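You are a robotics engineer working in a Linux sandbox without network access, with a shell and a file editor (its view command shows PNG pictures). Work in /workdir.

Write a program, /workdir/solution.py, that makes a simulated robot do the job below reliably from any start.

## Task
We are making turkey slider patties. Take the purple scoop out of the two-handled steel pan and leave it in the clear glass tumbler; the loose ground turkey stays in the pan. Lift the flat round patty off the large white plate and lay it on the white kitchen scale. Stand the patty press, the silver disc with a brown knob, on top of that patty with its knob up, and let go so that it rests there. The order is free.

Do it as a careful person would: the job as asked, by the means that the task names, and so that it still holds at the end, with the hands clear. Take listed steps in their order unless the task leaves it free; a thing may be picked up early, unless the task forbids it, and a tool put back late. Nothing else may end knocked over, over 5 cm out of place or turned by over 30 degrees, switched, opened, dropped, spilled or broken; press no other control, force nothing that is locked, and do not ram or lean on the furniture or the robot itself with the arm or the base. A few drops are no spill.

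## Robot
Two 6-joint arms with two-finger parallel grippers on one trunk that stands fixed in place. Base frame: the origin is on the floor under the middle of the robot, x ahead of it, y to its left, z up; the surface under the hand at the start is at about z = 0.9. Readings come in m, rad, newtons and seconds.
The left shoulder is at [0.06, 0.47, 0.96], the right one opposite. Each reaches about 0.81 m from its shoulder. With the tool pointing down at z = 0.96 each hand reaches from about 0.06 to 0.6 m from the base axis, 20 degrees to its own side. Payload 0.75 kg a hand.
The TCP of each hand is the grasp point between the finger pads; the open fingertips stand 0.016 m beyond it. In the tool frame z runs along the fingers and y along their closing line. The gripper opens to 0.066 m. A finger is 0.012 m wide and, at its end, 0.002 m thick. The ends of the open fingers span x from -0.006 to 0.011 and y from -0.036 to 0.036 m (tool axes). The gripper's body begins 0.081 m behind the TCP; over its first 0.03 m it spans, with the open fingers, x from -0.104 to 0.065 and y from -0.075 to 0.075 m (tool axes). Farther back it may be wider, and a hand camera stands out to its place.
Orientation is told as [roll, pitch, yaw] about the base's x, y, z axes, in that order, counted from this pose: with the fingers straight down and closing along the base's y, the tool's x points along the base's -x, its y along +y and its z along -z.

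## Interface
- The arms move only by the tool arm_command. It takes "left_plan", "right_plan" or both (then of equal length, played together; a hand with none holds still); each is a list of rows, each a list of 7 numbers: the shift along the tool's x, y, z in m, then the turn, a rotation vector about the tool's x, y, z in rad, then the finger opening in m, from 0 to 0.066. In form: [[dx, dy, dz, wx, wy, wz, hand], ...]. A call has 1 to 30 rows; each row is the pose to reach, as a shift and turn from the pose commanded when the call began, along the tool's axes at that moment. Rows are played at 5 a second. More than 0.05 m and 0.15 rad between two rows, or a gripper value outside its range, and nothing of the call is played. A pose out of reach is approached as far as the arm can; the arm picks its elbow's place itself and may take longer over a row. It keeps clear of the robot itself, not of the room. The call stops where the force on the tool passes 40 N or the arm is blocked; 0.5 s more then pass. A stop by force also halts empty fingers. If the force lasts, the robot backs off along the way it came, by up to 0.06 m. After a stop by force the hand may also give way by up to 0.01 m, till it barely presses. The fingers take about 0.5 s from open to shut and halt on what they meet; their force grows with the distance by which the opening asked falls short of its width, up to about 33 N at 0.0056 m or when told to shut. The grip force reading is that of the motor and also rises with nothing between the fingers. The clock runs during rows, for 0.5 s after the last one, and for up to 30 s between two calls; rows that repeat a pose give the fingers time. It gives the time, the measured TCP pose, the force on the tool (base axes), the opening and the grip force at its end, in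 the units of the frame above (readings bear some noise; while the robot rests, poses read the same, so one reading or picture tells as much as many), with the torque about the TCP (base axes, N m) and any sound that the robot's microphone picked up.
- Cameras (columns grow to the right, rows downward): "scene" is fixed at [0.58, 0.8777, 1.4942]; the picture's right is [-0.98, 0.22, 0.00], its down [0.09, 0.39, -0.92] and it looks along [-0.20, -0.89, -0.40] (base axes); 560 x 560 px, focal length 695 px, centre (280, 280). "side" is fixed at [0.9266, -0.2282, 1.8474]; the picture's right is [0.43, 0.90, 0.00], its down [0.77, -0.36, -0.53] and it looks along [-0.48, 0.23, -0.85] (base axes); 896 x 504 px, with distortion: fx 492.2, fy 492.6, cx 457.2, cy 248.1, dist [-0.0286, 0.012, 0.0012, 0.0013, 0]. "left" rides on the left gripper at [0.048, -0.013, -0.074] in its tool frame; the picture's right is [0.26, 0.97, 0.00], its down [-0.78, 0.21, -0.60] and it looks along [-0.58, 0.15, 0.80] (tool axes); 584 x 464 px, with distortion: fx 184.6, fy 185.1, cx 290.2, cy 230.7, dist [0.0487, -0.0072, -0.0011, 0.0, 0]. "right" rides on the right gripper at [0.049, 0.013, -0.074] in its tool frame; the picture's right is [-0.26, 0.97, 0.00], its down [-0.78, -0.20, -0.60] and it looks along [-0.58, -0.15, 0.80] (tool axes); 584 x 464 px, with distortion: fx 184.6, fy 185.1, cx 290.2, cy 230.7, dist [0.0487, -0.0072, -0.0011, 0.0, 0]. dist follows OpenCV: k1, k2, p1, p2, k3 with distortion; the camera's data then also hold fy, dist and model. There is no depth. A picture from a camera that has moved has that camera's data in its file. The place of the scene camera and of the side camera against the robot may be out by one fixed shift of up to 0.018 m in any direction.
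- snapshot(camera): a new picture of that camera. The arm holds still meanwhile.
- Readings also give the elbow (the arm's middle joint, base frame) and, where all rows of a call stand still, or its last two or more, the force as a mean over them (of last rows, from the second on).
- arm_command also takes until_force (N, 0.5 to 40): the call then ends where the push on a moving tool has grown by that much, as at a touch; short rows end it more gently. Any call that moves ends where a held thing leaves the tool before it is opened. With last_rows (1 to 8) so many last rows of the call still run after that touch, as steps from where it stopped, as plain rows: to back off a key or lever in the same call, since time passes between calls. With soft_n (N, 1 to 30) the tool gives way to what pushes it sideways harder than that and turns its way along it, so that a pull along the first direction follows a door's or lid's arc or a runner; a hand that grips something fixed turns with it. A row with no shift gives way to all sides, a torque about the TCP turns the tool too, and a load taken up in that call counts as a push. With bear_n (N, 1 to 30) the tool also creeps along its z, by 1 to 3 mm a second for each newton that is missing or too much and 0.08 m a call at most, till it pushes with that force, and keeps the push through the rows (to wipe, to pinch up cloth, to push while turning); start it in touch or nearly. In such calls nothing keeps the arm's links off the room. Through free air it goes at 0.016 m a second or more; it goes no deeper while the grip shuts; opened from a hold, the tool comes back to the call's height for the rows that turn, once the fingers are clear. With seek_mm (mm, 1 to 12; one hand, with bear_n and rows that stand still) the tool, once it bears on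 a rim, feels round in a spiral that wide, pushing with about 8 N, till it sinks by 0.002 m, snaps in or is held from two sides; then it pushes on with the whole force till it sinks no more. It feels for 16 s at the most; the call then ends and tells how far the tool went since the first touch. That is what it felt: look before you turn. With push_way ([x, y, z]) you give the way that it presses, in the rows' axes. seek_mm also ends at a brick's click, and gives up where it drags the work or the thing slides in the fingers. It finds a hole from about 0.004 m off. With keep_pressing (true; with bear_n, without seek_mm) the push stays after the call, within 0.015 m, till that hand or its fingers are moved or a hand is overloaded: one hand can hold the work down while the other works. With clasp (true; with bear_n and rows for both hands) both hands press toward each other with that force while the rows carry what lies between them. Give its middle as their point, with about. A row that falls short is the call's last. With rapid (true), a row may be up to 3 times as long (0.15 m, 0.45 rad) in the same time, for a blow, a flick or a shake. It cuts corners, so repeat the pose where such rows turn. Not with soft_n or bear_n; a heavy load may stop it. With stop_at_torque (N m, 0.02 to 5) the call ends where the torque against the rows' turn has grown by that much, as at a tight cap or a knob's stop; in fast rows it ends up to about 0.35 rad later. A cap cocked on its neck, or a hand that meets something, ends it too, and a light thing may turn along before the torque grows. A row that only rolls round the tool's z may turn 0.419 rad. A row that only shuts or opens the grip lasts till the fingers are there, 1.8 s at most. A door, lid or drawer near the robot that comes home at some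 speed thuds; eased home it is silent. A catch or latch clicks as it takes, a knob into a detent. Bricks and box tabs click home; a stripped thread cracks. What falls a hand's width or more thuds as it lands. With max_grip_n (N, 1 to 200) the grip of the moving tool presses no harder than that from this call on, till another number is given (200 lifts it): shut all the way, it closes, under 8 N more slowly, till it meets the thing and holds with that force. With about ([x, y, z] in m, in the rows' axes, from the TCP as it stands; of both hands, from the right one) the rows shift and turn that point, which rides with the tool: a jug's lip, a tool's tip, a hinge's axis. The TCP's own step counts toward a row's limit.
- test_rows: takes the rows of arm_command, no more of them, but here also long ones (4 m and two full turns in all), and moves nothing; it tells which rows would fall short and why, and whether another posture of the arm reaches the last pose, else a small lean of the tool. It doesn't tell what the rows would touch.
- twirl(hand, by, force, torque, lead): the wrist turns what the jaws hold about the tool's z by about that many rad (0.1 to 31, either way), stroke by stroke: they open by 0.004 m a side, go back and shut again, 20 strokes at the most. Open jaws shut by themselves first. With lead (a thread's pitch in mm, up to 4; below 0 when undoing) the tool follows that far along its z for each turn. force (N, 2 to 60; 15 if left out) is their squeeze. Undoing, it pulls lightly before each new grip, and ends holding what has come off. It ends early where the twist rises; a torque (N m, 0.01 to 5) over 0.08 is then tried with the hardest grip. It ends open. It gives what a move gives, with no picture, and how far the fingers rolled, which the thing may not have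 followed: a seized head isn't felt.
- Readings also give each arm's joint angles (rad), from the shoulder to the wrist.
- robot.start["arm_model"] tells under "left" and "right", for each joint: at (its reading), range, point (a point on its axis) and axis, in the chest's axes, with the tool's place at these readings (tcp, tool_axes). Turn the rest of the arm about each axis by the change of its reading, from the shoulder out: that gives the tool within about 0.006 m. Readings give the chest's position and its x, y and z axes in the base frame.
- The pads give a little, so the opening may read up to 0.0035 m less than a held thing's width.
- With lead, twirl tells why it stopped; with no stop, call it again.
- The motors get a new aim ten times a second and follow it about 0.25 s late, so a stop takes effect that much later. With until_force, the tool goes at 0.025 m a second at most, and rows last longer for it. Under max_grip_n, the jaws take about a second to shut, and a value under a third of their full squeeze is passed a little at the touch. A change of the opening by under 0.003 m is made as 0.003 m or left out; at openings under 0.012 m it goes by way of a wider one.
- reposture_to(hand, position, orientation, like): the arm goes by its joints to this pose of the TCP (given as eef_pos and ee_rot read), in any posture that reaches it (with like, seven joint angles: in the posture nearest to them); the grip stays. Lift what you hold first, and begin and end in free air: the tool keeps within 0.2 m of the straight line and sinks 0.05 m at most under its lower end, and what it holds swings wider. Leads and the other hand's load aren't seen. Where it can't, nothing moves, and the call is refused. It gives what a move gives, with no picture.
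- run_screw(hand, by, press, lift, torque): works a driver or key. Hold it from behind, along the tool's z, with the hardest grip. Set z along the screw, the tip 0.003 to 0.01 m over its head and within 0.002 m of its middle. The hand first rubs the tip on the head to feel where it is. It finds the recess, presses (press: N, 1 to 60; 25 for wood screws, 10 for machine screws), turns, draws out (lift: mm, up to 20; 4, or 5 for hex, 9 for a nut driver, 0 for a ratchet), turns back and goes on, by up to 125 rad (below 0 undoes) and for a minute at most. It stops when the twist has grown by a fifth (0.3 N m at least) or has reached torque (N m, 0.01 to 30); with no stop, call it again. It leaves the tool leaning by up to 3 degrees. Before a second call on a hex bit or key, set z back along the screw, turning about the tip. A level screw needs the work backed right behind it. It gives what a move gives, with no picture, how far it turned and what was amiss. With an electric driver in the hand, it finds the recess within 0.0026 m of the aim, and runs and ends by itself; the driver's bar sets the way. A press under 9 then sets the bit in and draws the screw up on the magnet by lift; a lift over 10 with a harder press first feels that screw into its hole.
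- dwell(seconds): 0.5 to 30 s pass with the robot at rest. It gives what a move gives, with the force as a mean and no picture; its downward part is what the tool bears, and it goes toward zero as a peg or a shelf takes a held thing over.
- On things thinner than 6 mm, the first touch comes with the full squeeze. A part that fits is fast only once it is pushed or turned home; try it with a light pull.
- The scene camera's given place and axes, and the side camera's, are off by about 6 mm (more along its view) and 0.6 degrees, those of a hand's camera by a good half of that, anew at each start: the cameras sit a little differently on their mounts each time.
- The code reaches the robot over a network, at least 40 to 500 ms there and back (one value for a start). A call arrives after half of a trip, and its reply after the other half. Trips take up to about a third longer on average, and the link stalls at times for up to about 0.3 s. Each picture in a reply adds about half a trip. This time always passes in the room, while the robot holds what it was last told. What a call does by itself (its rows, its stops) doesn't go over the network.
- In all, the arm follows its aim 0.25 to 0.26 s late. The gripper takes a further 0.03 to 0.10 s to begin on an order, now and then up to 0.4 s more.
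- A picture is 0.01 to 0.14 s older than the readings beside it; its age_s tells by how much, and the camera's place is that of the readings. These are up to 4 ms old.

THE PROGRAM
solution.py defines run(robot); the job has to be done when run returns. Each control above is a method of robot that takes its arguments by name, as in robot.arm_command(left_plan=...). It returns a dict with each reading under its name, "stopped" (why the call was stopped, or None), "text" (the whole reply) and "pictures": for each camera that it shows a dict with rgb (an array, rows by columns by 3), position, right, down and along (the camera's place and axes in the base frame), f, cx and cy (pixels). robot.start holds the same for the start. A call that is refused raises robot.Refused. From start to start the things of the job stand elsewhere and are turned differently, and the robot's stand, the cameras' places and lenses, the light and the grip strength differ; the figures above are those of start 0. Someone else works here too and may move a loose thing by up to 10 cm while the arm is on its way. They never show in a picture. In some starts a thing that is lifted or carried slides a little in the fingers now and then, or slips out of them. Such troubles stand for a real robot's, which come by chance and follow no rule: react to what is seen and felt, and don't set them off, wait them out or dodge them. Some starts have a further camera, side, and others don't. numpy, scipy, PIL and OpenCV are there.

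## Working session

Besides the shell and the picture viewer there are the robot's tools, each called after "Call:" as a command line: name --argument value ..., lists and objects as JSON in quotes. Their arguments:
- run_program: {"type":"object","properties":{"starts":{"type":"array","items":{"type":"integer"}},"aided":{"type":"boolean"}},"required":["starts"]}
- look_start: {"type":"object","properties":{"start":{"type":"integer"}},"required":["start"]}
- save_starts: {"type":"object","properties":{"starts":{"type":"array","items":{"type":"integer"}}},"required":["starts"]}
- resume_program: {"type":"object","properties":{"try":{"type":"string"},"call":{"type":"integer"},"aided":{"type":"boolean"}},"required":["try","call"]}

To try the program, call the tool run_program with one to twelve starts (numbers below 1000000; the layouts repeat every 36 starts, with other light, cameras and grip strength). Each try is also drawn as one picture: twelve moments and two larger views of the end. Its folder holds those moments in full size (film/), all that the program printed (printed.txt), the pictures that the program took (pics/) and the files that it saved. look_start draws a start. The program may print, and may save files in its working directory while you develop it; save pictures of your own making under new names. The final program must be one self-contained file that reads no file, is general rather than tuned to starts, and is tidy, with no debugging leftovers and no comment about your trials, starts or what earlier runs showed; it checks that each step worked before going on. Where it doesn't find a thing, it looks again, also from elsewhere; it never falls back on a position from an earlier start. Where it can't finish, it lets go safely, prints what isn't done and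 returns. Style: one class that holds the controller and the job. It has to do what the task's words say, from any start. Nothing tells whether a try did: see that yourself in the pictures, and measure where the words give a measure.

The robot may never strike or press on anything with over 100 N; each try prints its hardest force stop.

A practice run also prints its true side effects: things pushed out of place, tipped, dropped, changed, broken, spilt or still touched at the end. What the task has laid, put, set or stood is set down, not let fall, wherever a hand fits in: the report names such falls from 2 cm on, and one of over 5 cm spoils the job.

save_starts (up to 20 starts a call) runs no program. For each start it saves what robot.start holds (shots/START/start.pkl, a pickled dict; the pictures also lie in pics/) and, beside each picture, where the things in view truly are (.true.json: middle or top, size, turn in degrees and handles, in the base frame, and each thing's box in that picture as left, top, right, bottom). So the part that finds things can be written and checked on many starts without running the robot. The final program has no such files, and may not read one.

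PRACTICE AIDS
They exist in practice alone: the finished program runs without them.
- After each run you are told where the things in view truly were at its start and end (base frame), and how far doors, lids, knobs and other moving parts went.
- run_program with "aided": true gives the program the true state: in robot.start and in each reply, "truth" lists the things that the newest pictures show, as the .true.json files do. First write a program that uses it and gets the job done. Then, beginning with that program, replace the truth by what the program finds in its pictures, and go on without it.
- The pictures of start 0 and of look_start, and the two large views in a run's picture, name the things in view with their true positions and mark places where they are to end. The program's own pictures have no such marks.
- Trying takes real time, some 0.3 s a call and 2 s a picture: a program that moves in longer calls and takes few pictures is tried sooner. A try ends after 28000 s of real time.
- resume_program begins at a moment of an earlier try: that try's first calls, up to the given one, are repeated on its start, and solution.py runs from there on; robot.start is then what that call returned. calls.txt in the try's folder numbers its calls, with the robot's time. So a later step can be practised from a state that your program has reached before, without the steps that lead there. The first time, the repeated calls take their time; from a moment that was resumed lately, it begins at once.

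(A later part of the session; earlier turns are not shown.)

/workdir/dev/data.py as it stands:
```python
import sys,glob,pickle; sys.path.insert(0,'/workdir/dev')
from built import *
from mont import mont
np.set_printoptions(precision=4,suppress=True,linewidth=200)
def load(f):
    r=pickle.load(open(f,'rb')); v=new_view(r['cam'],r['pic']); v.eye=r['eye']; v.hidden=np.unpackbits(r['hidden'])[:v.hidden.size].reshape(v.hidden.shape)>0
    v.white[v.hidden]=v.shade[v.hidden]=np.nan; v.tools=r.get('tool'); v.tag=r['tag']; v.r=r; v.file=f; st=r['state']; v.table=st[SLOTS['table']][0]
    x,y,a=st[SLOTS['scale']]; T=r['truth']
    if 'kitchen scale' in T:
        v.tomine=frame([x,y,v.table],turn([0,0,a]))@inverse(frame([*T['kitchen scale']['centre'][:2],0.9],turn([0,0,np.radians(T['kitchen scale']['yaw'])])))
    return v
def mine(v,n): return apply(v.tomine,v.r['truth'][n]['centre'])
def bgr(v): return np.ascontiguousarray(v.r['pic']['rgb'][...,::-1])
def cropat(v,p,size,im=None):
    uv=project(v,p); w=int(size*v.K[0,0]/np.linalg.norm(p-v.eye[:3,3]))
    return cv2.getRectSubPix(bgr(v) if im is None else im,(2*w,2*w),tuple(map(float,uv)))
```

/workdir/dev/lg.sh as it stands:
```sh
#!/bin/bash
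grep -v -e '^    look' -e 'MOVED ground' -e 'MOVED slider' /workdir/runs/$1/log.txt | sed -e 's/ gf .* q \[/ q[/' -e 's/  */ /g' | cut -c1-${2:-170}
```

```bash
cd /workdir; dev/lg.sh 026_start27 200 | grep -n STOP; grep -n -B6 -A8 'STOP.*40' runs/026_start27/log.txt | cut -c1-260 | head -70; cat dev/t_fric.py; sed -n 1,5p runs/026_start27/calls.txt | cut -c1-300
```

```text
17: STOP stopped in row 2 (right hand): the held thing left the tool; the commanded pose is now the measured one
107: STOP stopped in row 6 (right hand): the held thing left the tool; the commanded pose is now the measured one
194: STOP stopped in row 7 (right hand): the held thing left the tool; the commanded pose is now the measured one
248: STOP stopped in row 2 (right hand): the force on the tool passed its limit at 40 N (the readings are from after the stop); the commanded pose is now the measured one
258: STOP stopped in row 3 (right hand): the force on the tool passed its limit at 40 N (the readings are from after the stop); the commanded pose is now the measured one
1403-stand_press: the right arm has no clear way
1404-  -> None
1405-STEP recover
1406-   holds right press True 0.0383 [0.4206 0.1564 0.9588] z[0.01 0.01 1.  ] miss [ 3.7  0.1 -0.3]
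1407-   MOVED ground turkey lump [0.761, -0.059, 0.927] -> [0.719, -0.09, 0.934] None call 358 tools [array([0.27, 0.55, 1.2 ]), array([0.42, 0.16, 0.98])]
1408-   MOVED ground turkey lump [0.719, -0.09, 0.934] -> [0.761, -0.059, 0.927] None call 358 tools [array([0.27, 0.55, 1.2 ]), array([0.42, 0.16, 0.98])]
1409:   STOP stopped in row 2 (right hand): the force on the tool passed its limit at 40 N (the readings are from after the stop); the commanded pose is now the measured one
1410-   MOVED ground turkey lump [0.761, -0.059, 0.927] -> [0.719, -0.09, 0.934] None call 359 tools [array([0.27, 0.55, 1.2 ]), array([0.42, 0.15, 0.98])]
1411-   MOVED ground turkey lump [0.719, -0.09, 0.934] -> [0.761, -0.059, 0.927] None call 359 tools [array([0.27, 0.55, 1.2 ]), array([0.42, 0.15, 0.98])]
1412-   travel  r t=829.0 [0.4194 0.1548 0.9785] err [ -1.  -0. -12.] [-0.9  1.1 -0. ] gap 0.0383 gf 32.3 F [-9.8, -26.8, -6.1] q [ 1.19  0.9   0.7  -0.71  0.77  0.84]
1413-recover: the right arm stopped: stopped in row 2 (right hand): the force on the tool passed its limit at 40 N (the readings are from after the stop); the commanded pose is now the measured one
1414-  -> None
1415-MARK mark_18_stand_press.pkl 359 t 829.0
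1416-STEP stand_press
1417-   MOVED ground turkey lump [0.761, -0.059, 0.927] -> [0.719, -0.09, 0.934] None call 360 tools [array([0.41, 0.04, 1.14]), array([0.42, 0.15, 0.98])]
--
1530-   spot patty n=1 half 0.12 -> [ 0.4275 -0.1553  0.927 ] z[0. 0. 1.] miss [-1.5  3.3  0. ] (0.0s)
1531-   MOVED ground turkey lump [0.764, -0.119, 0.941] -> [0.719, -0.09, 0.934] None call 391 tools [array([0.27, 0.55, 1.2 ]), array([0.42, 0.15, 0.98])]
1532-   MOVED ground turkey lump [0.719, -0.09, 0.934] -> [0.761, -0.059, 0.927] None call 391 tools [array([0.27, 0.55, 1.2 ]), array([0.42, 0.15, 0.98])]
1533-   MOVED ground turkey lump [0.761, -0.059, 0.927] -> [0.764, -0.119, 0.941] None call 391 tools [array([0.27, 0.55, 1.2 ]), array([0.42, 0.15, 0.98])]
1534-   MOVED ground turkey lump [0.764, -0.119, 0.941] -> [0.719, -0.09, 0.934] None call 392 tools [array([0.27, 0.55, 1.2 ]), array([0.42, 0.15, 1.  ])]
1535-   MOVED ground turkey lump [0.719, -0.09, 0.934] -> [0.761, -0.059, 0.927] None call 392 tools [array([0.27, 0.55, 1.2 ]), array([0.42, 0.15, 1.  ])]
1536:   STOP stopped in row 3 (right hand): the force on the tool passed its limit at 40 N (the readings are from after the stop); the commanded pose is now the measured one
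1537-   MOVED ground turkey lump [0.761, -0.059, 0.927] -> [0.719, -0.09, 0.934] None call 393 tools [array([0.27, 0.55, 1.2 ]), array([0.42, 0.15, 1.  ])]
1538-   MOVED ground turkey lump [0.719, -0.09, 0.934] -> [0.761, -0.059, 0.927] None call 393 tools [array([0.27, 0.55, 1.2 ]), array([0.42, 0.15, 1.  ])]
1539-   travel  r t=919.1 [0.4207 0.1533 0.9985] err [ 28.2  37.1 -16.1] [  5.1  -3.1 -23.1] gap 0.0382 gf 32.1 F [3.5, 8.8, 0.3] q [ 1.19  0.87  0.71 -0.71  0.76  0.85]
1540-stand_press: the right arm stopped: stopped in row 3 (right hand): the force on the tool passed its limit at 40 N (the readings are from after the stop); the commanded pose is now the measured one
1541-  -> None
1542-STEP recover
1543-   holds right press True 0.0382 [0.4209 0.1549 0.9756] z[ 0.01 -0.02  1.  ] miss [ 3.4 -0.6 -0.4]
1544-   MOVED ground turkey lump [0.761, -0.059, 0.927] -> [0.719, -0.09, 0.934] None call 394 tools [array([0.27, 0.55, 1.2 ]), array([0.42, 0.15, 0.98])]
from data import *
import re
rows=[]
for f in sorted(glob.glob('runs/02[56]*/log.txt')):
    for l in open(f):
        m=re.match(r'\s+(glide|travel)\s+(\w) t=\S+ \[.*?\] err \[(.*?)\] .* F \[(.*?)\] q \[(.*?)\]',l)
        if m:
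            h={'r':'right','l':'left'}[m[2]]; q=np.array(m[5].split(),float); F=np.array(m[4].split(','),float); e=np.array(m[3].split(),float)
            J=np.array([(forward(h,q+1e-5*d)[:3,3]-forward(h,q)[:3,3])/1e-5 for d in np.eye(6)])
            p=forward(h,q)[:3,3]; R=np.linalg.norm((p-SHOULDER[h])[:2])
            rows.append((f[5:16],m[2],R,*q[1:3],*(J@F)[:3],np.linalg.norm(F),e[2]))
rows.sort(key=lambda r:-r[8])
for r in rows[:28]: print(r[0],r[1],np.round(r[2:],2))
1 0.9 s reposture_to
2 2.0 s reposture_to
3 3.9 s arm_command
4 6.0 s arm_command
5 6.4 s snapshot
```

```bash
cd /workdir; dev/lg.sh 026_start6 200 | sed -n '/MARK.*move_scoop/,$p' | head -120
```

```text
MARK mark_07_move_scoop.pkl 112 t 258.8
STEP move_scoop
 spot tumbler n=5 half 0.12 -> [0.5047 0.2818 0.9448] z[0. 0. 1.] miss [-0.1 2.4 0. ] (0.1s)
 spot scoop n=5 half 0.12 -> [ 0.6591 -0.022 0.9875] z[ 0.41 0.44 -0.8 ] miss [ 0.8 -0.2 4.7] (0.8s)
 grip r t=301.2 [ 0.5705 -0.11 1.1624] gap 0.0559 q[0.58 0.55 0.6 0.09 1.23 0.02]
 travel r t=303.7 [ 0.6005 -0.084 1.0772] err [ 1.5 0.8 -2.3] [-0. -0.2 -0.1] gap 0.0559 q[ 0.53 0.5 1.11 0.45 0.58 -0.38]
 glide r t=306.2 [ 0.6228 -0.0608 1.0525] err [-0.4 -1. -4.8] [-0.4 0.2 -0.1] gap 0.0559 q[ 0.55 0.64 0.94 0.41 0.61 -0.33]
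 glide r t=308.1 [ 0.6361 -0.0482 1.0461] err [ 1.1 -1. -0.9] [-0.3 0.2 -0.1] gap 0.0559 q[ 0.55 0.74 0.79 0.38 0.65 -0.29]
 grip r t=309.6 [ 0.6362 -0.0478 1.0462] gap 0.0262 q[ 0.55 0.74 0.79 0.38 0.66 -0.29]
 holds right scoop True 0.0262 [ 0.6591 -0.0204 0.9865] z[ 0.41 0.44 -0.8 ] miss [-0.2 1.4 3.7]
 STOP stopped in row 9 (right hand): the held thing left the tool; the commanded pose is now the measured one
 glide r t=314.0 [ 0.6233 -0.0612 1.0814] err [ 0.2 0.7 -5.2] [-0.2 0.2 0.1] gap 0.0 q[ 0.55 0.65 0.82 0.37 0.72 -0.27]
move_scoop: the right arm stopped: stopped in row 9 (right hand): the held thing left the tool; the commanded pose is now the measured one
 -> None
STEP recover
 holds right scoop False 0.0 [ 0.6459 -0.034 1.0215] z[ 0.41 0.44 -0.8 ] miss [-19.4 -11.2 40.7]
 grip r t=315.9 [ 0.6233 -0.0605 1.0819] gap 0.0659 q[ 0.55 0.65 0.82 0.37 0.71 -0.27]
 -> None
MARK mark_08_move_scoop.pkl 141 t 317.5
STEP move_scoop
 spot tumbler n=5 half 0.12 -> [0.5047 0.2818 0.9449] z[0. 0. 1.] miss [-0.1 2.4 0. ] (0.1s)
 spot scoop n=5 half 0.12 -> [ 0.667 -0.0236 0.984 ] z[ 0.45 0.46 -0.77] miss [ 1.7 -0.8 3.1] (0.9s)
 grip r t=359.5 [ 0.5245 -0.147 1.2402] gap 0.0559 q[0.57 0.39 0.6 0.09 1.37 0.02]
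 travel r t=362.3 [ 0.6055 -0.0876 1.0745] err [2.7 0.5 2.7] [ 0.3 -0.5 -0.3] gap 0.0559 q[ 0.53 0.49 1.17 0.5 0.48 -0.41]
 glide r t=364.8 [ 0.6282 -0.0637 1.0557] err [-1.1 -0.5 1.9] [-0.3 -0.5 0.2] gap 0.0559 q[ 0.54 0.63 0.99 0.44 0.51 -0.35]
 glide r t=366.8 [ 0.6425 -0.0508 1.0436] err [1.3 0.1 0.2] [-0.1 -0.1 0. ] gap 0.0559 q[ 0.55 0.73 0.85 0.41 0.56 -0.3 ]
 grip r t=368.5 [ 0.6417 -0.0499 1.0438] gap 0.0259 q[ 0.55 0.73 0.85 0.42 0.56 -0.31]
 holds right scoop True 0.0259 [ 0.6667 -0.0219 0.9847] z[ 0.44 0.46 -0.77] miss [1.3 0.9 3.8]
 glide r t=371.0 [ 0.6288 -0.0627 1.0741] err [ 0.8 1.3 -8.3] [-0.2 0.5 0.1] gap 0.0259 q[ 0.54 0.64 0.9 0.41 0.61 -0.3 ]
 holds right scoop True 0.0259 [ 0.6443 -0.0417 1.0874] z[ 0.49 0.5 -0.71] miss [0.9 0.2 4.5]
 travel r t=401.5 [ 0.3913 -0.0734 1.094 ] err [-1.4 -0.8 2. ] [-0.2 -0.1 0.2] gap 0.0259 q[ 0.85 0.02 1.66 0.06 0.63 -2.11]
 holds right scoop True 0.0259 [ 0.4493 -0.0461 1.0633] z[ 0.77 0.45 -0.46] miss [-5. 2.3 -0.2]
 in hand moved [4.6 2.1] bowl by 5.3 [ 0.4527 -0.0473 1.0666] z[ 0.78 0.43 -0.47] miss [-1.6 1.2 3.1]
 travel r t=445.7 [ 0.3882 -0.0726 1.0966] err [-1.5 -0.1 8.4] [ 0.8 -0.6 -0.1] gap 0.0259 q[ 0.84 0. 1.69 0.11 0.58 -2.13]
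 grip l t=447.3 [0.2603 0.5433 1.2015] gap 0.0559 q[-0.38 -0.51 1.58 0.06 1.85 -0.04]
 travel l t=452.3 [ 0.42 -0.0073 1.1199] err [-1.7 -0.1 -2. ] [ 0.5 -0.8 0.2] gap 0.0559 q[0.74 0.41 1.04 0.7 1.06 1.32]
 holds right scoop True 0.0259 [ 0.4509 -0.0477 1.0746] z[ 0.78 0.45 -0.44] miss [-1.4 0.8 3.1]
 glide l t=455.0 [ 0.4245 -0.0426 1.0909] err [-1.4 -2.2 -0.6] [ 0.2 -0.1 0.1] gap 0.0559 q[0.78 0.53 0.96 0.71 1. 1.33]
 glide l t=456.8 [ 0.4263 -0.0562 1.0775] err [-2.4 -0.9 -1.1] [ 0.2 -0.1 -0.3] gap 0.0559 q[0.79 0.58 0.93 0.72 0.99 1.32]
 grip l t=458.6 [ 0.4267 -0.0564 1.078 ] gap 0.0103 q[0.79 0.58 0.93 0.73 0.98 1.33]
 holds left scoop True 0.0103 [ 0.4556 -0.0478 1.0681] z[ 0.77 0.44 -0.46] miss [ 4.4 -0.5 -2. ]
 grip r t=460.2 [ 0.3876 -0.0736 1.0979] gap 0.0559 q[ 0.84 -0.01 1.7 0.12 0.57 -2.14]
 glide r t=462.3 [ 0.359 -0.1123 1.141 ] err [ 0.5 -1.6 5.9] [ 0.5 -0.4 -0.2] gap 0.0559 q[ 0.83 -0.18 1.75 0.12 0.68 -2.14]
 travel l t=482.8 [0.5276 0.3177 1.1102] err [-0.7 -0.5 0.5] [-0.6 0. 0.3] gap 0.0103 q[ 0.67 0.45 1.1 -1.04 1.71 -1.47]
 holds left scoop True 0.0103 [0.5135 0.3097 1.0802] z[-0.27 -0.46 -0.85] miss [-1.6 2.5 -4.9]
 in hand moved [ 8.9 17.1] bowl by 8.7 [0.5176 0.3098 1.0874] z[-0.27 -0.46 -0.85] miss [2.5 2.7 2.3]
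 spot tumbler n=5 half 0.12 -> [0.5037 0.2828 0.9441] z[0. 0. 1.] miss [-0.6 2.7 0. ] (0.1s)
 glide l t=504.4 [0.5237 0.3191 1.1021] err [ 0.2 -1.2 1. ] [-0.4 0.5 0.1] gap 0.01 q[ 0.64 0.72 0.68 -1.09 2.05 -1.66]
 glide l t=506.0 [0.5215 0.3142 1.0841] err [-0.2 -3.1 -4.6] [0.1 0.8 0.3] gap 0.01 q[ 0.66 0.72 0.78 -1.11 2.03 -1.57]
 MOVED purple portion scoop [0.506, 0.301, 1.044] -> [0.5, 0.304, 0.976] 54 call 203 tools [array([0.52, 0.31, 1.06]), array([0.42, 0.13, 1.1 ])]
 grip l t=509.7 [0.5201 0.3127 1.0648] gap 0.0559 q[ 0.68 0.72 0.9 -1.14 2. -1.46]
 glide l t=509.7 [0.5201 0.3127 1.0648] err [ 9.5 46. -17.1] [0. 0. 0.] gap 0.0559 q[ 0.68 0.72 0.9 -1.14 2. -1.46]
move_scoop: a straight move is out of the left arm's reach
 -> None
STEP recover
 -> None
MARK mark_09_move_scoop.pkl 204 t 513.1
STEP move_scoop
move_scoop: row 1 steps farther than a row can; nothing moved
 -> None
STEP recover
 -> None
STEP recover
 -> None
MARK mark_10_lay_patty.pkl 209 t 521.8
STEP lay_patty
 -> True
MARK mark_11_stand_press.pkl 209 t 521.8
STEP stand_press
stand_press: row 1 steps farther than a row can; nothing moved
 -> None
STEP recover
 -> None
MARK mark_12_stand_press.pkl 210 t 521.8
STEP stand_press
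stand_press: row 1 steps farther than a row can; nothing moved
 -> None
STEP recover
 -> None
MARK mark_13_stand_press.pkl 211 t 521.8
STEP stand_press
stand_press: row 1 steps farther than a row can; nothing moved
 -> None
STEP recover
 -> None
STEP recover
 -> None
MARK mark_14_move_scoop.pkl 212 t 521.8
STEP move_scoop
move_scoop: row 6 steps farther than a row can; nothing moved
 -> None
STEP recover
 -> None
MARK mark_15_move_scoop.pkl 214 t 524.6
STEP move_scoop
move_scoop: row 6 steps farther than a row can; nothing moved
 -> None
STEP recover
 -> None
MARK mark_16_move_scoop.pkl 216 t 526.2
STEP move_scoop
move_scoop: row 6 steps farther than a row can; nothing moved
 -> None
STEP recover
 -> None
STEP recover
 -> None
MARK mark_17_lay_patty.pkl 218 t 527.8
STEP lay_patty
 -> True
MARK mark_18_stand_press.pkl 218 t 527.8
STEP stand_press
stand_press: row 1 steps farther than a row can; nothing moved
 -> None
STEP recover
 -> None
MARK mark_19_stand_press.pkl 219 t 527.8
STEP stand_press
stand_press: row 1 steps farther than a row can; nothing moved
 -> None
```

```bash
cd /workdir; dev/lg.sh 026_start27 200 | sed -n 140,275p
```

```text
 -> True
MARK mark_10_lay_patty.pkl 226 t 512.2
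STEP lay_patty
 spot patty n=1 half 0.12 -> [ 0.4279 -0.1586 0.9271] z[0. 0. 1.] miss [-1.3 0. 0. ] (0.0s)
 -> True
MARK mark_11_stand_press.pkl 229 t 518.4
STEP stand_press
 spot press n=3 half 0.12 -> [0.4204 0.1583 0.9376] z[0. 0. 1.] miss [-0.4 -0.1 0.5] (0.4s)
 spot patty n=1 half 0.12 -> [ 0.4277 -0.1586 0.9271] z[0. 0. 1.] miss [-1.4 -0. 0. ] (0.0s)
 travel r t=553.5 [0.3726 0.1254 0.9823] err [-4.1 0.3 -6. ] [-0.2 0.6 0.1] gap 0.0562 q[ 1.26 0.65 1.21 -1.2 0.59 1.4 ]
 glide r t=556.2 [0.408 0.147 0.9654] err [ 0.6 -0.4 -2.4] [ 0.1 0.3 -0.1] gap 0.0562 q[ 1.21 0.8 1. -1.09 0.58 1.26]
 glide r t=558.0 [0.4227 0.1573 0.9612] err [-0.7 -0.2 0.1] [0.4 0.1 0.2] gap 0.0562 q[ 1.2 0.88 0.88 -1.03 0.58 1.18]
 grip r t=559.6 [0.4237 0.158 0.9619] gap 0.0385 q[ 1.2 0.88 0.86 -1.02 0.59 1.16]
 holds right press True 0.0385 [0.4255 0.1589 0.9383] z[-0. 0.01 1. ] miss [ 5.7 -0.5 0.2]
 glide r t=561.9 [0.4241 0.1589 0.9765] err [ 0.8 1.4 -14.7] [-0.8 0.7 -0.1] gap 0.0385 q[ 1.2 0.89 0.8 -0.92 0.65 1.05]
 travel r t=561.9 [0.4241 0.1589 0.9765] err [ -2.5 319.3 -45.7] [ -1.3 0.4 -26.2] gap 0.0385 q[ 1.2 0.89 0.8 -0.92 0.65 1.05]
stand_press: the right arm has no clear way
 -> None
STEP recover
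 holds right press True 0.0385 [0.4255 0.1595 0.9528] z[0.01 0.02 1. ] miss [5.8 0.1 0.7]
 travel r t=563.1 [0.423 0.1563 0.9659] err [ 0.3 -1. -25.3] [-1.9 0.9 -0.2] gap 0.0385 q[ 1.2 0.88 0.84 -0.94 0.63 1.07]
 glide r t=564.6 [0.4236 0.157 0.9619] err [ 0.9 -0.2 0.7] [-0.4 0.1 -0.1] gap 0.0384 q[ 1.19 0.88 0.87 -1.02 0.59 1.16]
 grip r t=566.2 [0.4243 0.1567 0.9611] gap 0.066 q[ 1.19 0.88 0.88 -1.03 0.59 1.18]
 glide r t=568.7 [0.3821 0.126 0.9873] err [ 0.4 1.7 -0.9] [-0. 0.1 -0.1] gap 0.066 q[ 1.25 0.66 1.19 -1.19 0.59 1.38]
 -> None
MARK mark_12_stand_press.pkl 251 t 570.1
STEP stand_press
 spot press n=3 half 0.12 -> [0.4192 0.1587 0.9375] z[0. 0. 1.] miss [-0.6 0.3 -0.5] (0.4s)
 spot patty n=1 half 0.12 -> [ 0.4278 -0.1585 0.927 ] z[0. 0. 1.] miss [-1.3 0.1 0. ] (0.0s)
 travel r t=608.7 [0.3712 0.1301 0.9915] err [-4.4 4.7 3.2] [0.9 0.4 0.5] gap 0.066 q[ 1.26 0.65 1.2 -1.19 0.58 1.39]
 glide r t=611.4 [0.4061 0.1486 0.9661] err [-0.4 -0.8 -4.2] [-0.3 0.2 0.1] gap 0.066 q[ 1.22 0.8 1. -1.09 0.58 1.26]
 glide r t=613.2 [0.4214 0.1577 0.9589] err [-0.7 -0.2 -2.1] [-0. 0.3 -0.2] gap 0.066 q[ 1.2 0.88 0.87 -1.03 0.6 1.17]
 grip r t=615.0 [0.4224 0.1573 0.9589] gap 0.0383 q[ 1.2 0.89 0.87 -1.02 0.6 1.17]
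 holds right press True 0.0383 [0.4241 0.1581 0.9375] z[0. 0. 1.] miss [ 5.4 -1.3 -0.5]
 glide r t=617.4 [0.4224 0.1587 0.9782] err [ 0.3 0.8 -12.9] [-1.2 0.7 -0. ] gap 0.0383 q[ 1.2 0.88 0.8 -0.91 0.65 1.04]
 travel r t=617.4 [0.4224 0.1587 0.9782] err [ -4.2 318.9 -41.8] [ -1.2 0.1 -25.6] gap 0.0383 q[ 1.2 0.88 0.8 -0.91 0.65 1.04]
stand_press: the right arm has no clear way
 -> None
STEP recover
 holds right press True 0.0383 [0.4241 0.1592 0.9568] z[0.01 0.02 1. ] miss [ 5.3 -0.2 -0.3]
 travel r t=618.7 [0.4234 0.1573 0.9783] err [ 2. -0.4 -10.6] [-0.7 0.3 -0.4] gap 0.0383 q[ 1.2 0.88 0.81 -0.93 0.65 1.06]
 glide r t=620.9 [0.4213 0.1601 0.9582] err [-0.1 2.3 -0.7] [-0.2 -0.7 0.5] gap 0.0376 q[ 1.2 0.89 0.86 -1.04 0.59 1.17]
 grip r t=623.4 [0.4211 0.1603 0.958 ] gap 0.0656 q[ 1.2 0.89 0.86 -1.03 0.59 1.17]
 glide r t=625.6 [0.3789 0.1269 0.9912] err [ 0.3 -0.9 6. ] [ 0.2 -0.4 -0.1] gap 0.0656 q[ 1.25 0.66 1.19 -1.2 0.59 1.38]
 -> None
MARK mark_13_stand_press.pkl 274 t 626.9
STEP stand_press
 spot press n=3 half 0.12 -> [0.4168 0.1619 0.9375] z[0. 0. 1.] miss [ 0.1 0.5 -0.5] (0.4s)
 spot patty n=1 half 0.12 -> [ 0.4278 -0.1586 0.927 ] z[0. 0. 1.] miss [-1.4 0. 0. ] (0.0s)
 travel r t=666.4 [0.3681 0.1284 0.979 ] err [-5.3 -0. -9.2] [-0.8 0.6 0.3] gap 0.0656 q[ 1.27 0.66 1.21 -1.19 0.59 1.39]
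 glide r t=669.2 [0.4055 0.1485 0.963 ] err [ 2.1 -1.5 -3.7] [-0.4 0.2 0.3] gap 0.0656 q[ 1.22 0.81 1. -1.08 0.58 1.24]
 glide r t=671.0 [0.421 0.1588 0.9616] err [ 1.2 -1.3 0.6] [-0.2 0.1 0.2] gap 0.0656 q[ 1.2 0.88 0.87 -1.01 0.59 1.15]
 grip r t=672.6 [0.4219 0.1583 0.9618] gap 0.0384 q[ 1.2 0.88 0.87 -1.02 0.6 1.17]
 holds right press True 0.0384 [0.4217 0.1606 0.9377] z[ 0. -0. 1.] miss [ 4. 1.1 -0.3]
 STOP stopped in row 7 (right hand): the held thing left the tool; the commanded pose is now the measured one
 glide r t=676.5 [0.4215 0.1584 0.9949] err [ 1.7 -1.7 3.9] [ 0.6 0.2 -0.7] gap 0.0 q[ 1.2 0.86 0.8 -0.93 0.65 1.06]
stand_press: the right arm stopped: stopped in row 7 (right hand): the held thing left the tool; the commanded pose is now the measured one
 -> None
STEP recover
 holds right press False 0.0 [0.4213 0.1608 0.9709] z[ 0. -0.01 1. ] miss [ 3.6 5.4 32.9]
 grip r t=678.3 [0.4216 0.1584 0.9953] gap 0.066 q[ 1.2 0.86 0.81 -0.93 0.65 1.06]
 -> None
STEP recover
 -> None
MARK mark_14_move_scoop.pkl 295 t 680.1
STEP move_scoop
 spot tumbler n=5 half 0.12 -> [0.4413 0.0102 0.946 ] z[0. 0. 1.] miss [-1.3 1. 0. ] (0.1s)
 spot scoop n=5 half 0.12 -> [ 0.424 -0.009 0.9804] z[ 0.41 0.42 -0.81] miss [-1.6 -0.4 4.2] (0.8s)
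 -> True
MARK mark_15_lay_patty.pkl 314 t 722.1
STEP lay_patty
 spot patty n=1 half 0.12 -> [ 0.4278 -0.1587 0.9272] z[0. 0. 1.] miss [-1.4 -0. 0. ] (0.0s)
 -> True
MARK mark_16_stand_press.pkl 317 t 728.2
STEP stand_press
 spot press n=3 half 0.12 -> [0.4182 0.1563 0.9376] z[0. 0. 1.] miss [ 0.3 1. -0.5] (0.3s)
 spot patty n=1 half 0.12 -> [ 0.4279 -0.1588 0.9271] z[0. 0. 1.] miss [-1.4 -0. 0. ] (0.0s)
 travel r t=761.7 [0.3744 0.1266 0.9947] err [-2.9 1.4 1. ] [0.3 0.1 0.1] gap 0.066 q[ 1.25 0.66 1.11 -0.92 0.67 1.12]
 glide r t=764.5 [0.408 0.1451 0.9682] err [ 1.2 -0.9 -3.5] [ 0. 0.1 -0.3] gap 0.066 q[ 1.21 0.82 0.91 -0.85 0.67 1.02]
 glide r t=766.4 [0.4217 0.1553 0.9609] err [ 0.2 0.6 -0.4] [0.1 0.5 0.1] gap 0.066 q[ 1.19 0.9 0.77 -0.77 0.69 0.93]
 grip r t=768.0 [0.423 0.155 0.961] gap 0.038 q[ 1.19 0.91 0.76 -0.77 0.71 0.92]
 holds right press True 0.038 [0.4235 0.1549 0.9378] z[-0. 0. 1.] miss [ 5.6 -0.4 -0.4]
 glide r t=770.6 [0.4211 0.1545 0.9719] err [ -0.4 -0.3 -19.4] [-1.6 0.9 -0.3] gap 0.038 q[ 1.19 0.91 0.7 -0.72 0.77 0.85]
 travel r t=770.6 [0.4211 0.1545 0.9719] err [ -6.4 313.5 -50. ] [ -1.8 0. -26.2] gap 0.038 q[ 1.19 0.91 0.7 -0.72 0.77 0.85]
stand_press: the right arm has no clear way
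 -> None
STEP recover
 holds right press True 0.038 [0.4214 0.1538 0.9486] z[0.01 0.03 1. ] miss [ 5.5 -0.5 0.5]
 travel r t=771.9 [0.4215 0.1562 0.9772] err [ -0.2 0.9 -13.7] [-1.1 0.7 0.2] gap 0.038 q[ 1.19 0.91 0.68 -0.7 0.77 0.83]
 glide r t=773.9 [0.422 0.1552 0.9605] err [ 0.3 -0.1 -0.4] [-0.1 -0.3 0.1] gap 0.038 q[ 1.19 0.9 0.77 -0.78 0.69 0.93]
 grip r t=775.7 [0.4217 0.1552 0.9601] gap 0.066 q[ 1.19 0.9 0.77 -0.78 0.69 0.93]
 glide r t=778.2 [0.3822 0.1242 0.9833] err [ 0.3 -0.3 -9.5] [-0.7 0.4 -0. ] gap 0.066 q[ 1.23 0.68 1.1 -0.89 0.66 1.09]
 -> None
MARK mark_17_stand_press.pkl 339 t 779.6
STEP stand_press
 spot press n=3 half 0.12 -> [0.4168 0.156 0.9376] z[0. 0. 1.] miss [-0.1 -0.3 -0.5] (0.4s)
 spot patty n=1 half 0.12 -> [ 0.4278 -0.1588 0.9271] z[0. 0. 1.] miss [-1.5 -0.1 0. ] (0.0s)
 travel r t=817.8 [0.3746 0.1264 0.9909] err [-1.4 1.6 -2.8] [-0. 0.1 0.2] gap 0.066 q[ 1.25 0.67 1.11 -0.92 0.66 1.12]
 glide r t=820.6 [0.4081 0.1445 0.9672] err [ 2.8 -1.5 -3.7] [-0.2 0.1 -0.3] gap 0.066 q[ 1.2 0.82 0.91 -0.85 0.67 1.01]
 glide r t=822.4 [0.4204 0.1548 0.9605] err [ 0.4 -0.6 -0.7] [-0.1 -0. -0. ] gap 0.066 q[ 1.19 0.9 0.78 -0.79 0.69 0.94]
 grip r t=824.0 [0.4209 0.1548 0.9605] gap 0.0383 q[ 1.19 0.9 0.78 -0.79 0.69 0.94]
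 holds right press True 0.0383 [0.4212 0.1559 0.9376] z[ 0. -0. 1.] miss [ 4.3 -0.4 -0.5]
 glide r t=826.5 [0.4204 0.1556 0.9817] err [ 0.4 0.1 -9.5] [-0.9 0.5 0.1] gap 0.0383 q[ 1.19 0.9 0.7 -0.71 0.77 0.84]
 travel r t=826.5 [0.4204 0.1556 0.9817] err [ -7.5 315.6 -39.8] [ -0.9 0.3 -25.6] gap 0.0383 q[ 1.19 0.9 0.7 -0.71 0.77 0.84]
stand_press: the right arm has no clear way
 -> None
STEP recover
 holds right press True 0.0383 [0.4206 0.1564 0.9588] z[0.01 0.01 1. ] miss [ 3.7 0.1 -0.3]
 STOP stopped in row 2 (right hand): the force on the tool passed its limit at 40 N (the readings are from after the stop); the commanded pose is now the measured one
 travel r t=829.0 [0.4194 0.1548 0.9785] err [ -1. -0. -12.] [-0.9 1.1 -0. ] gap 0.0383 q[ 1.19 0.9 0.7 -0.71 0.77 0.84]
recover: the right arm stopped: stopped in row 2 (right hand): the force on the tool passed its limit at 40 N (the readings are from after the stop); the commanded pose is now the measured one
 -> None
MARK mark_18_stand_press.pkl 359 t 829.0
STEP stand_press
 spot press n=5 half 0.6 -> None (1.6s)
 spot press n=6 half 0.6 -> [0.417 0.1575 0.9556] z[0. 0. 1.] miss [0.6 2. 2.5] (1.9s)
 spot press n=3 half 0.12 -> [0.416 0.1575 0.9536] z[0. 0. 1.] miss [-0.3 2. 0.5] (0.3s)
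 spot patty n=1 half 0.12 -> [ 0.4275 -0.1553 0.927 ] z[0. 0. 1.] miss [-1.5 3.3 0. ] (0.0s)
 STOP stopped in row 3 (right hand): the force on the tool passed its limit at 40 N (the readings are from after the stop); the commanded pose is now the measured one
 travel r t=919.1 [0.4207 0.1533 0.9985] err [ 28.2 37.1 -16.1] [ 5.1 -3.1 -23.1] gap 0.0382 q[ 1.19 0.87 0.71 -0.71 0.76 0.85]
stand_press: the right arm stopped: stopped in row 3 (right hand): the force on the tool passed its limit at 40 N (the readings are from after the stop); the commanded pose is now the measured one
 -> None
STEP recover
 holds right press True 0.0382 [0.4209 0.1549 0.9756] z[ 0.01 -0.02 1. ] miss [ 3.4 -0.6 -0.4]
 travel r t=920.4 [0.4214 0.1541 0.9847] err [ 1. -0.8 -5.8] [-0.3 0.4 -0.1] gap 0.0382 q[ 1.19 0.89 0.71 -0.72 0.76 0.85]
 glide r t=922.9 [0.4211 0.1542 0.9611] err [ 0.7 -0.7 0.6] [-0.1 0. -0.2] gap 0.0382 q[ 1.19 0.9 0.78 -0.79 0.7 0.94]
 grip r t=924.5 [0.421 0.1541 0.9592] gap 0.066 q[ 1.19 0.9 0.79 -0.8 0.69 0.94]
 glide r t=926.9 [0.3824 0.1238 0.9909] err [ 1.6 0.1 -0.7] [-0.4 0.1 -0. ] gap 0.066 q[ 1.23 0.67 1.09 -0.91 0.67 1.08]
 -> None
STEP recover
 -> None
MARK mark_19_move_scoop.pkl 398 t 928.2
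STEP move_scoop
 spot tumbler n=5 half 0.12 -> [0.4413 0.0102 0.9461] z[0. 0. 1.] miss [-1. 1. 0.] (0.1s)
 spot scoop n=5 half 0.12 -> [ 0.4239 -0.0087 0.9802] z[ 0.41 0.42 -0.81] miss [-1.4 -0.1 4. ] (0.7s)
 -> True
```

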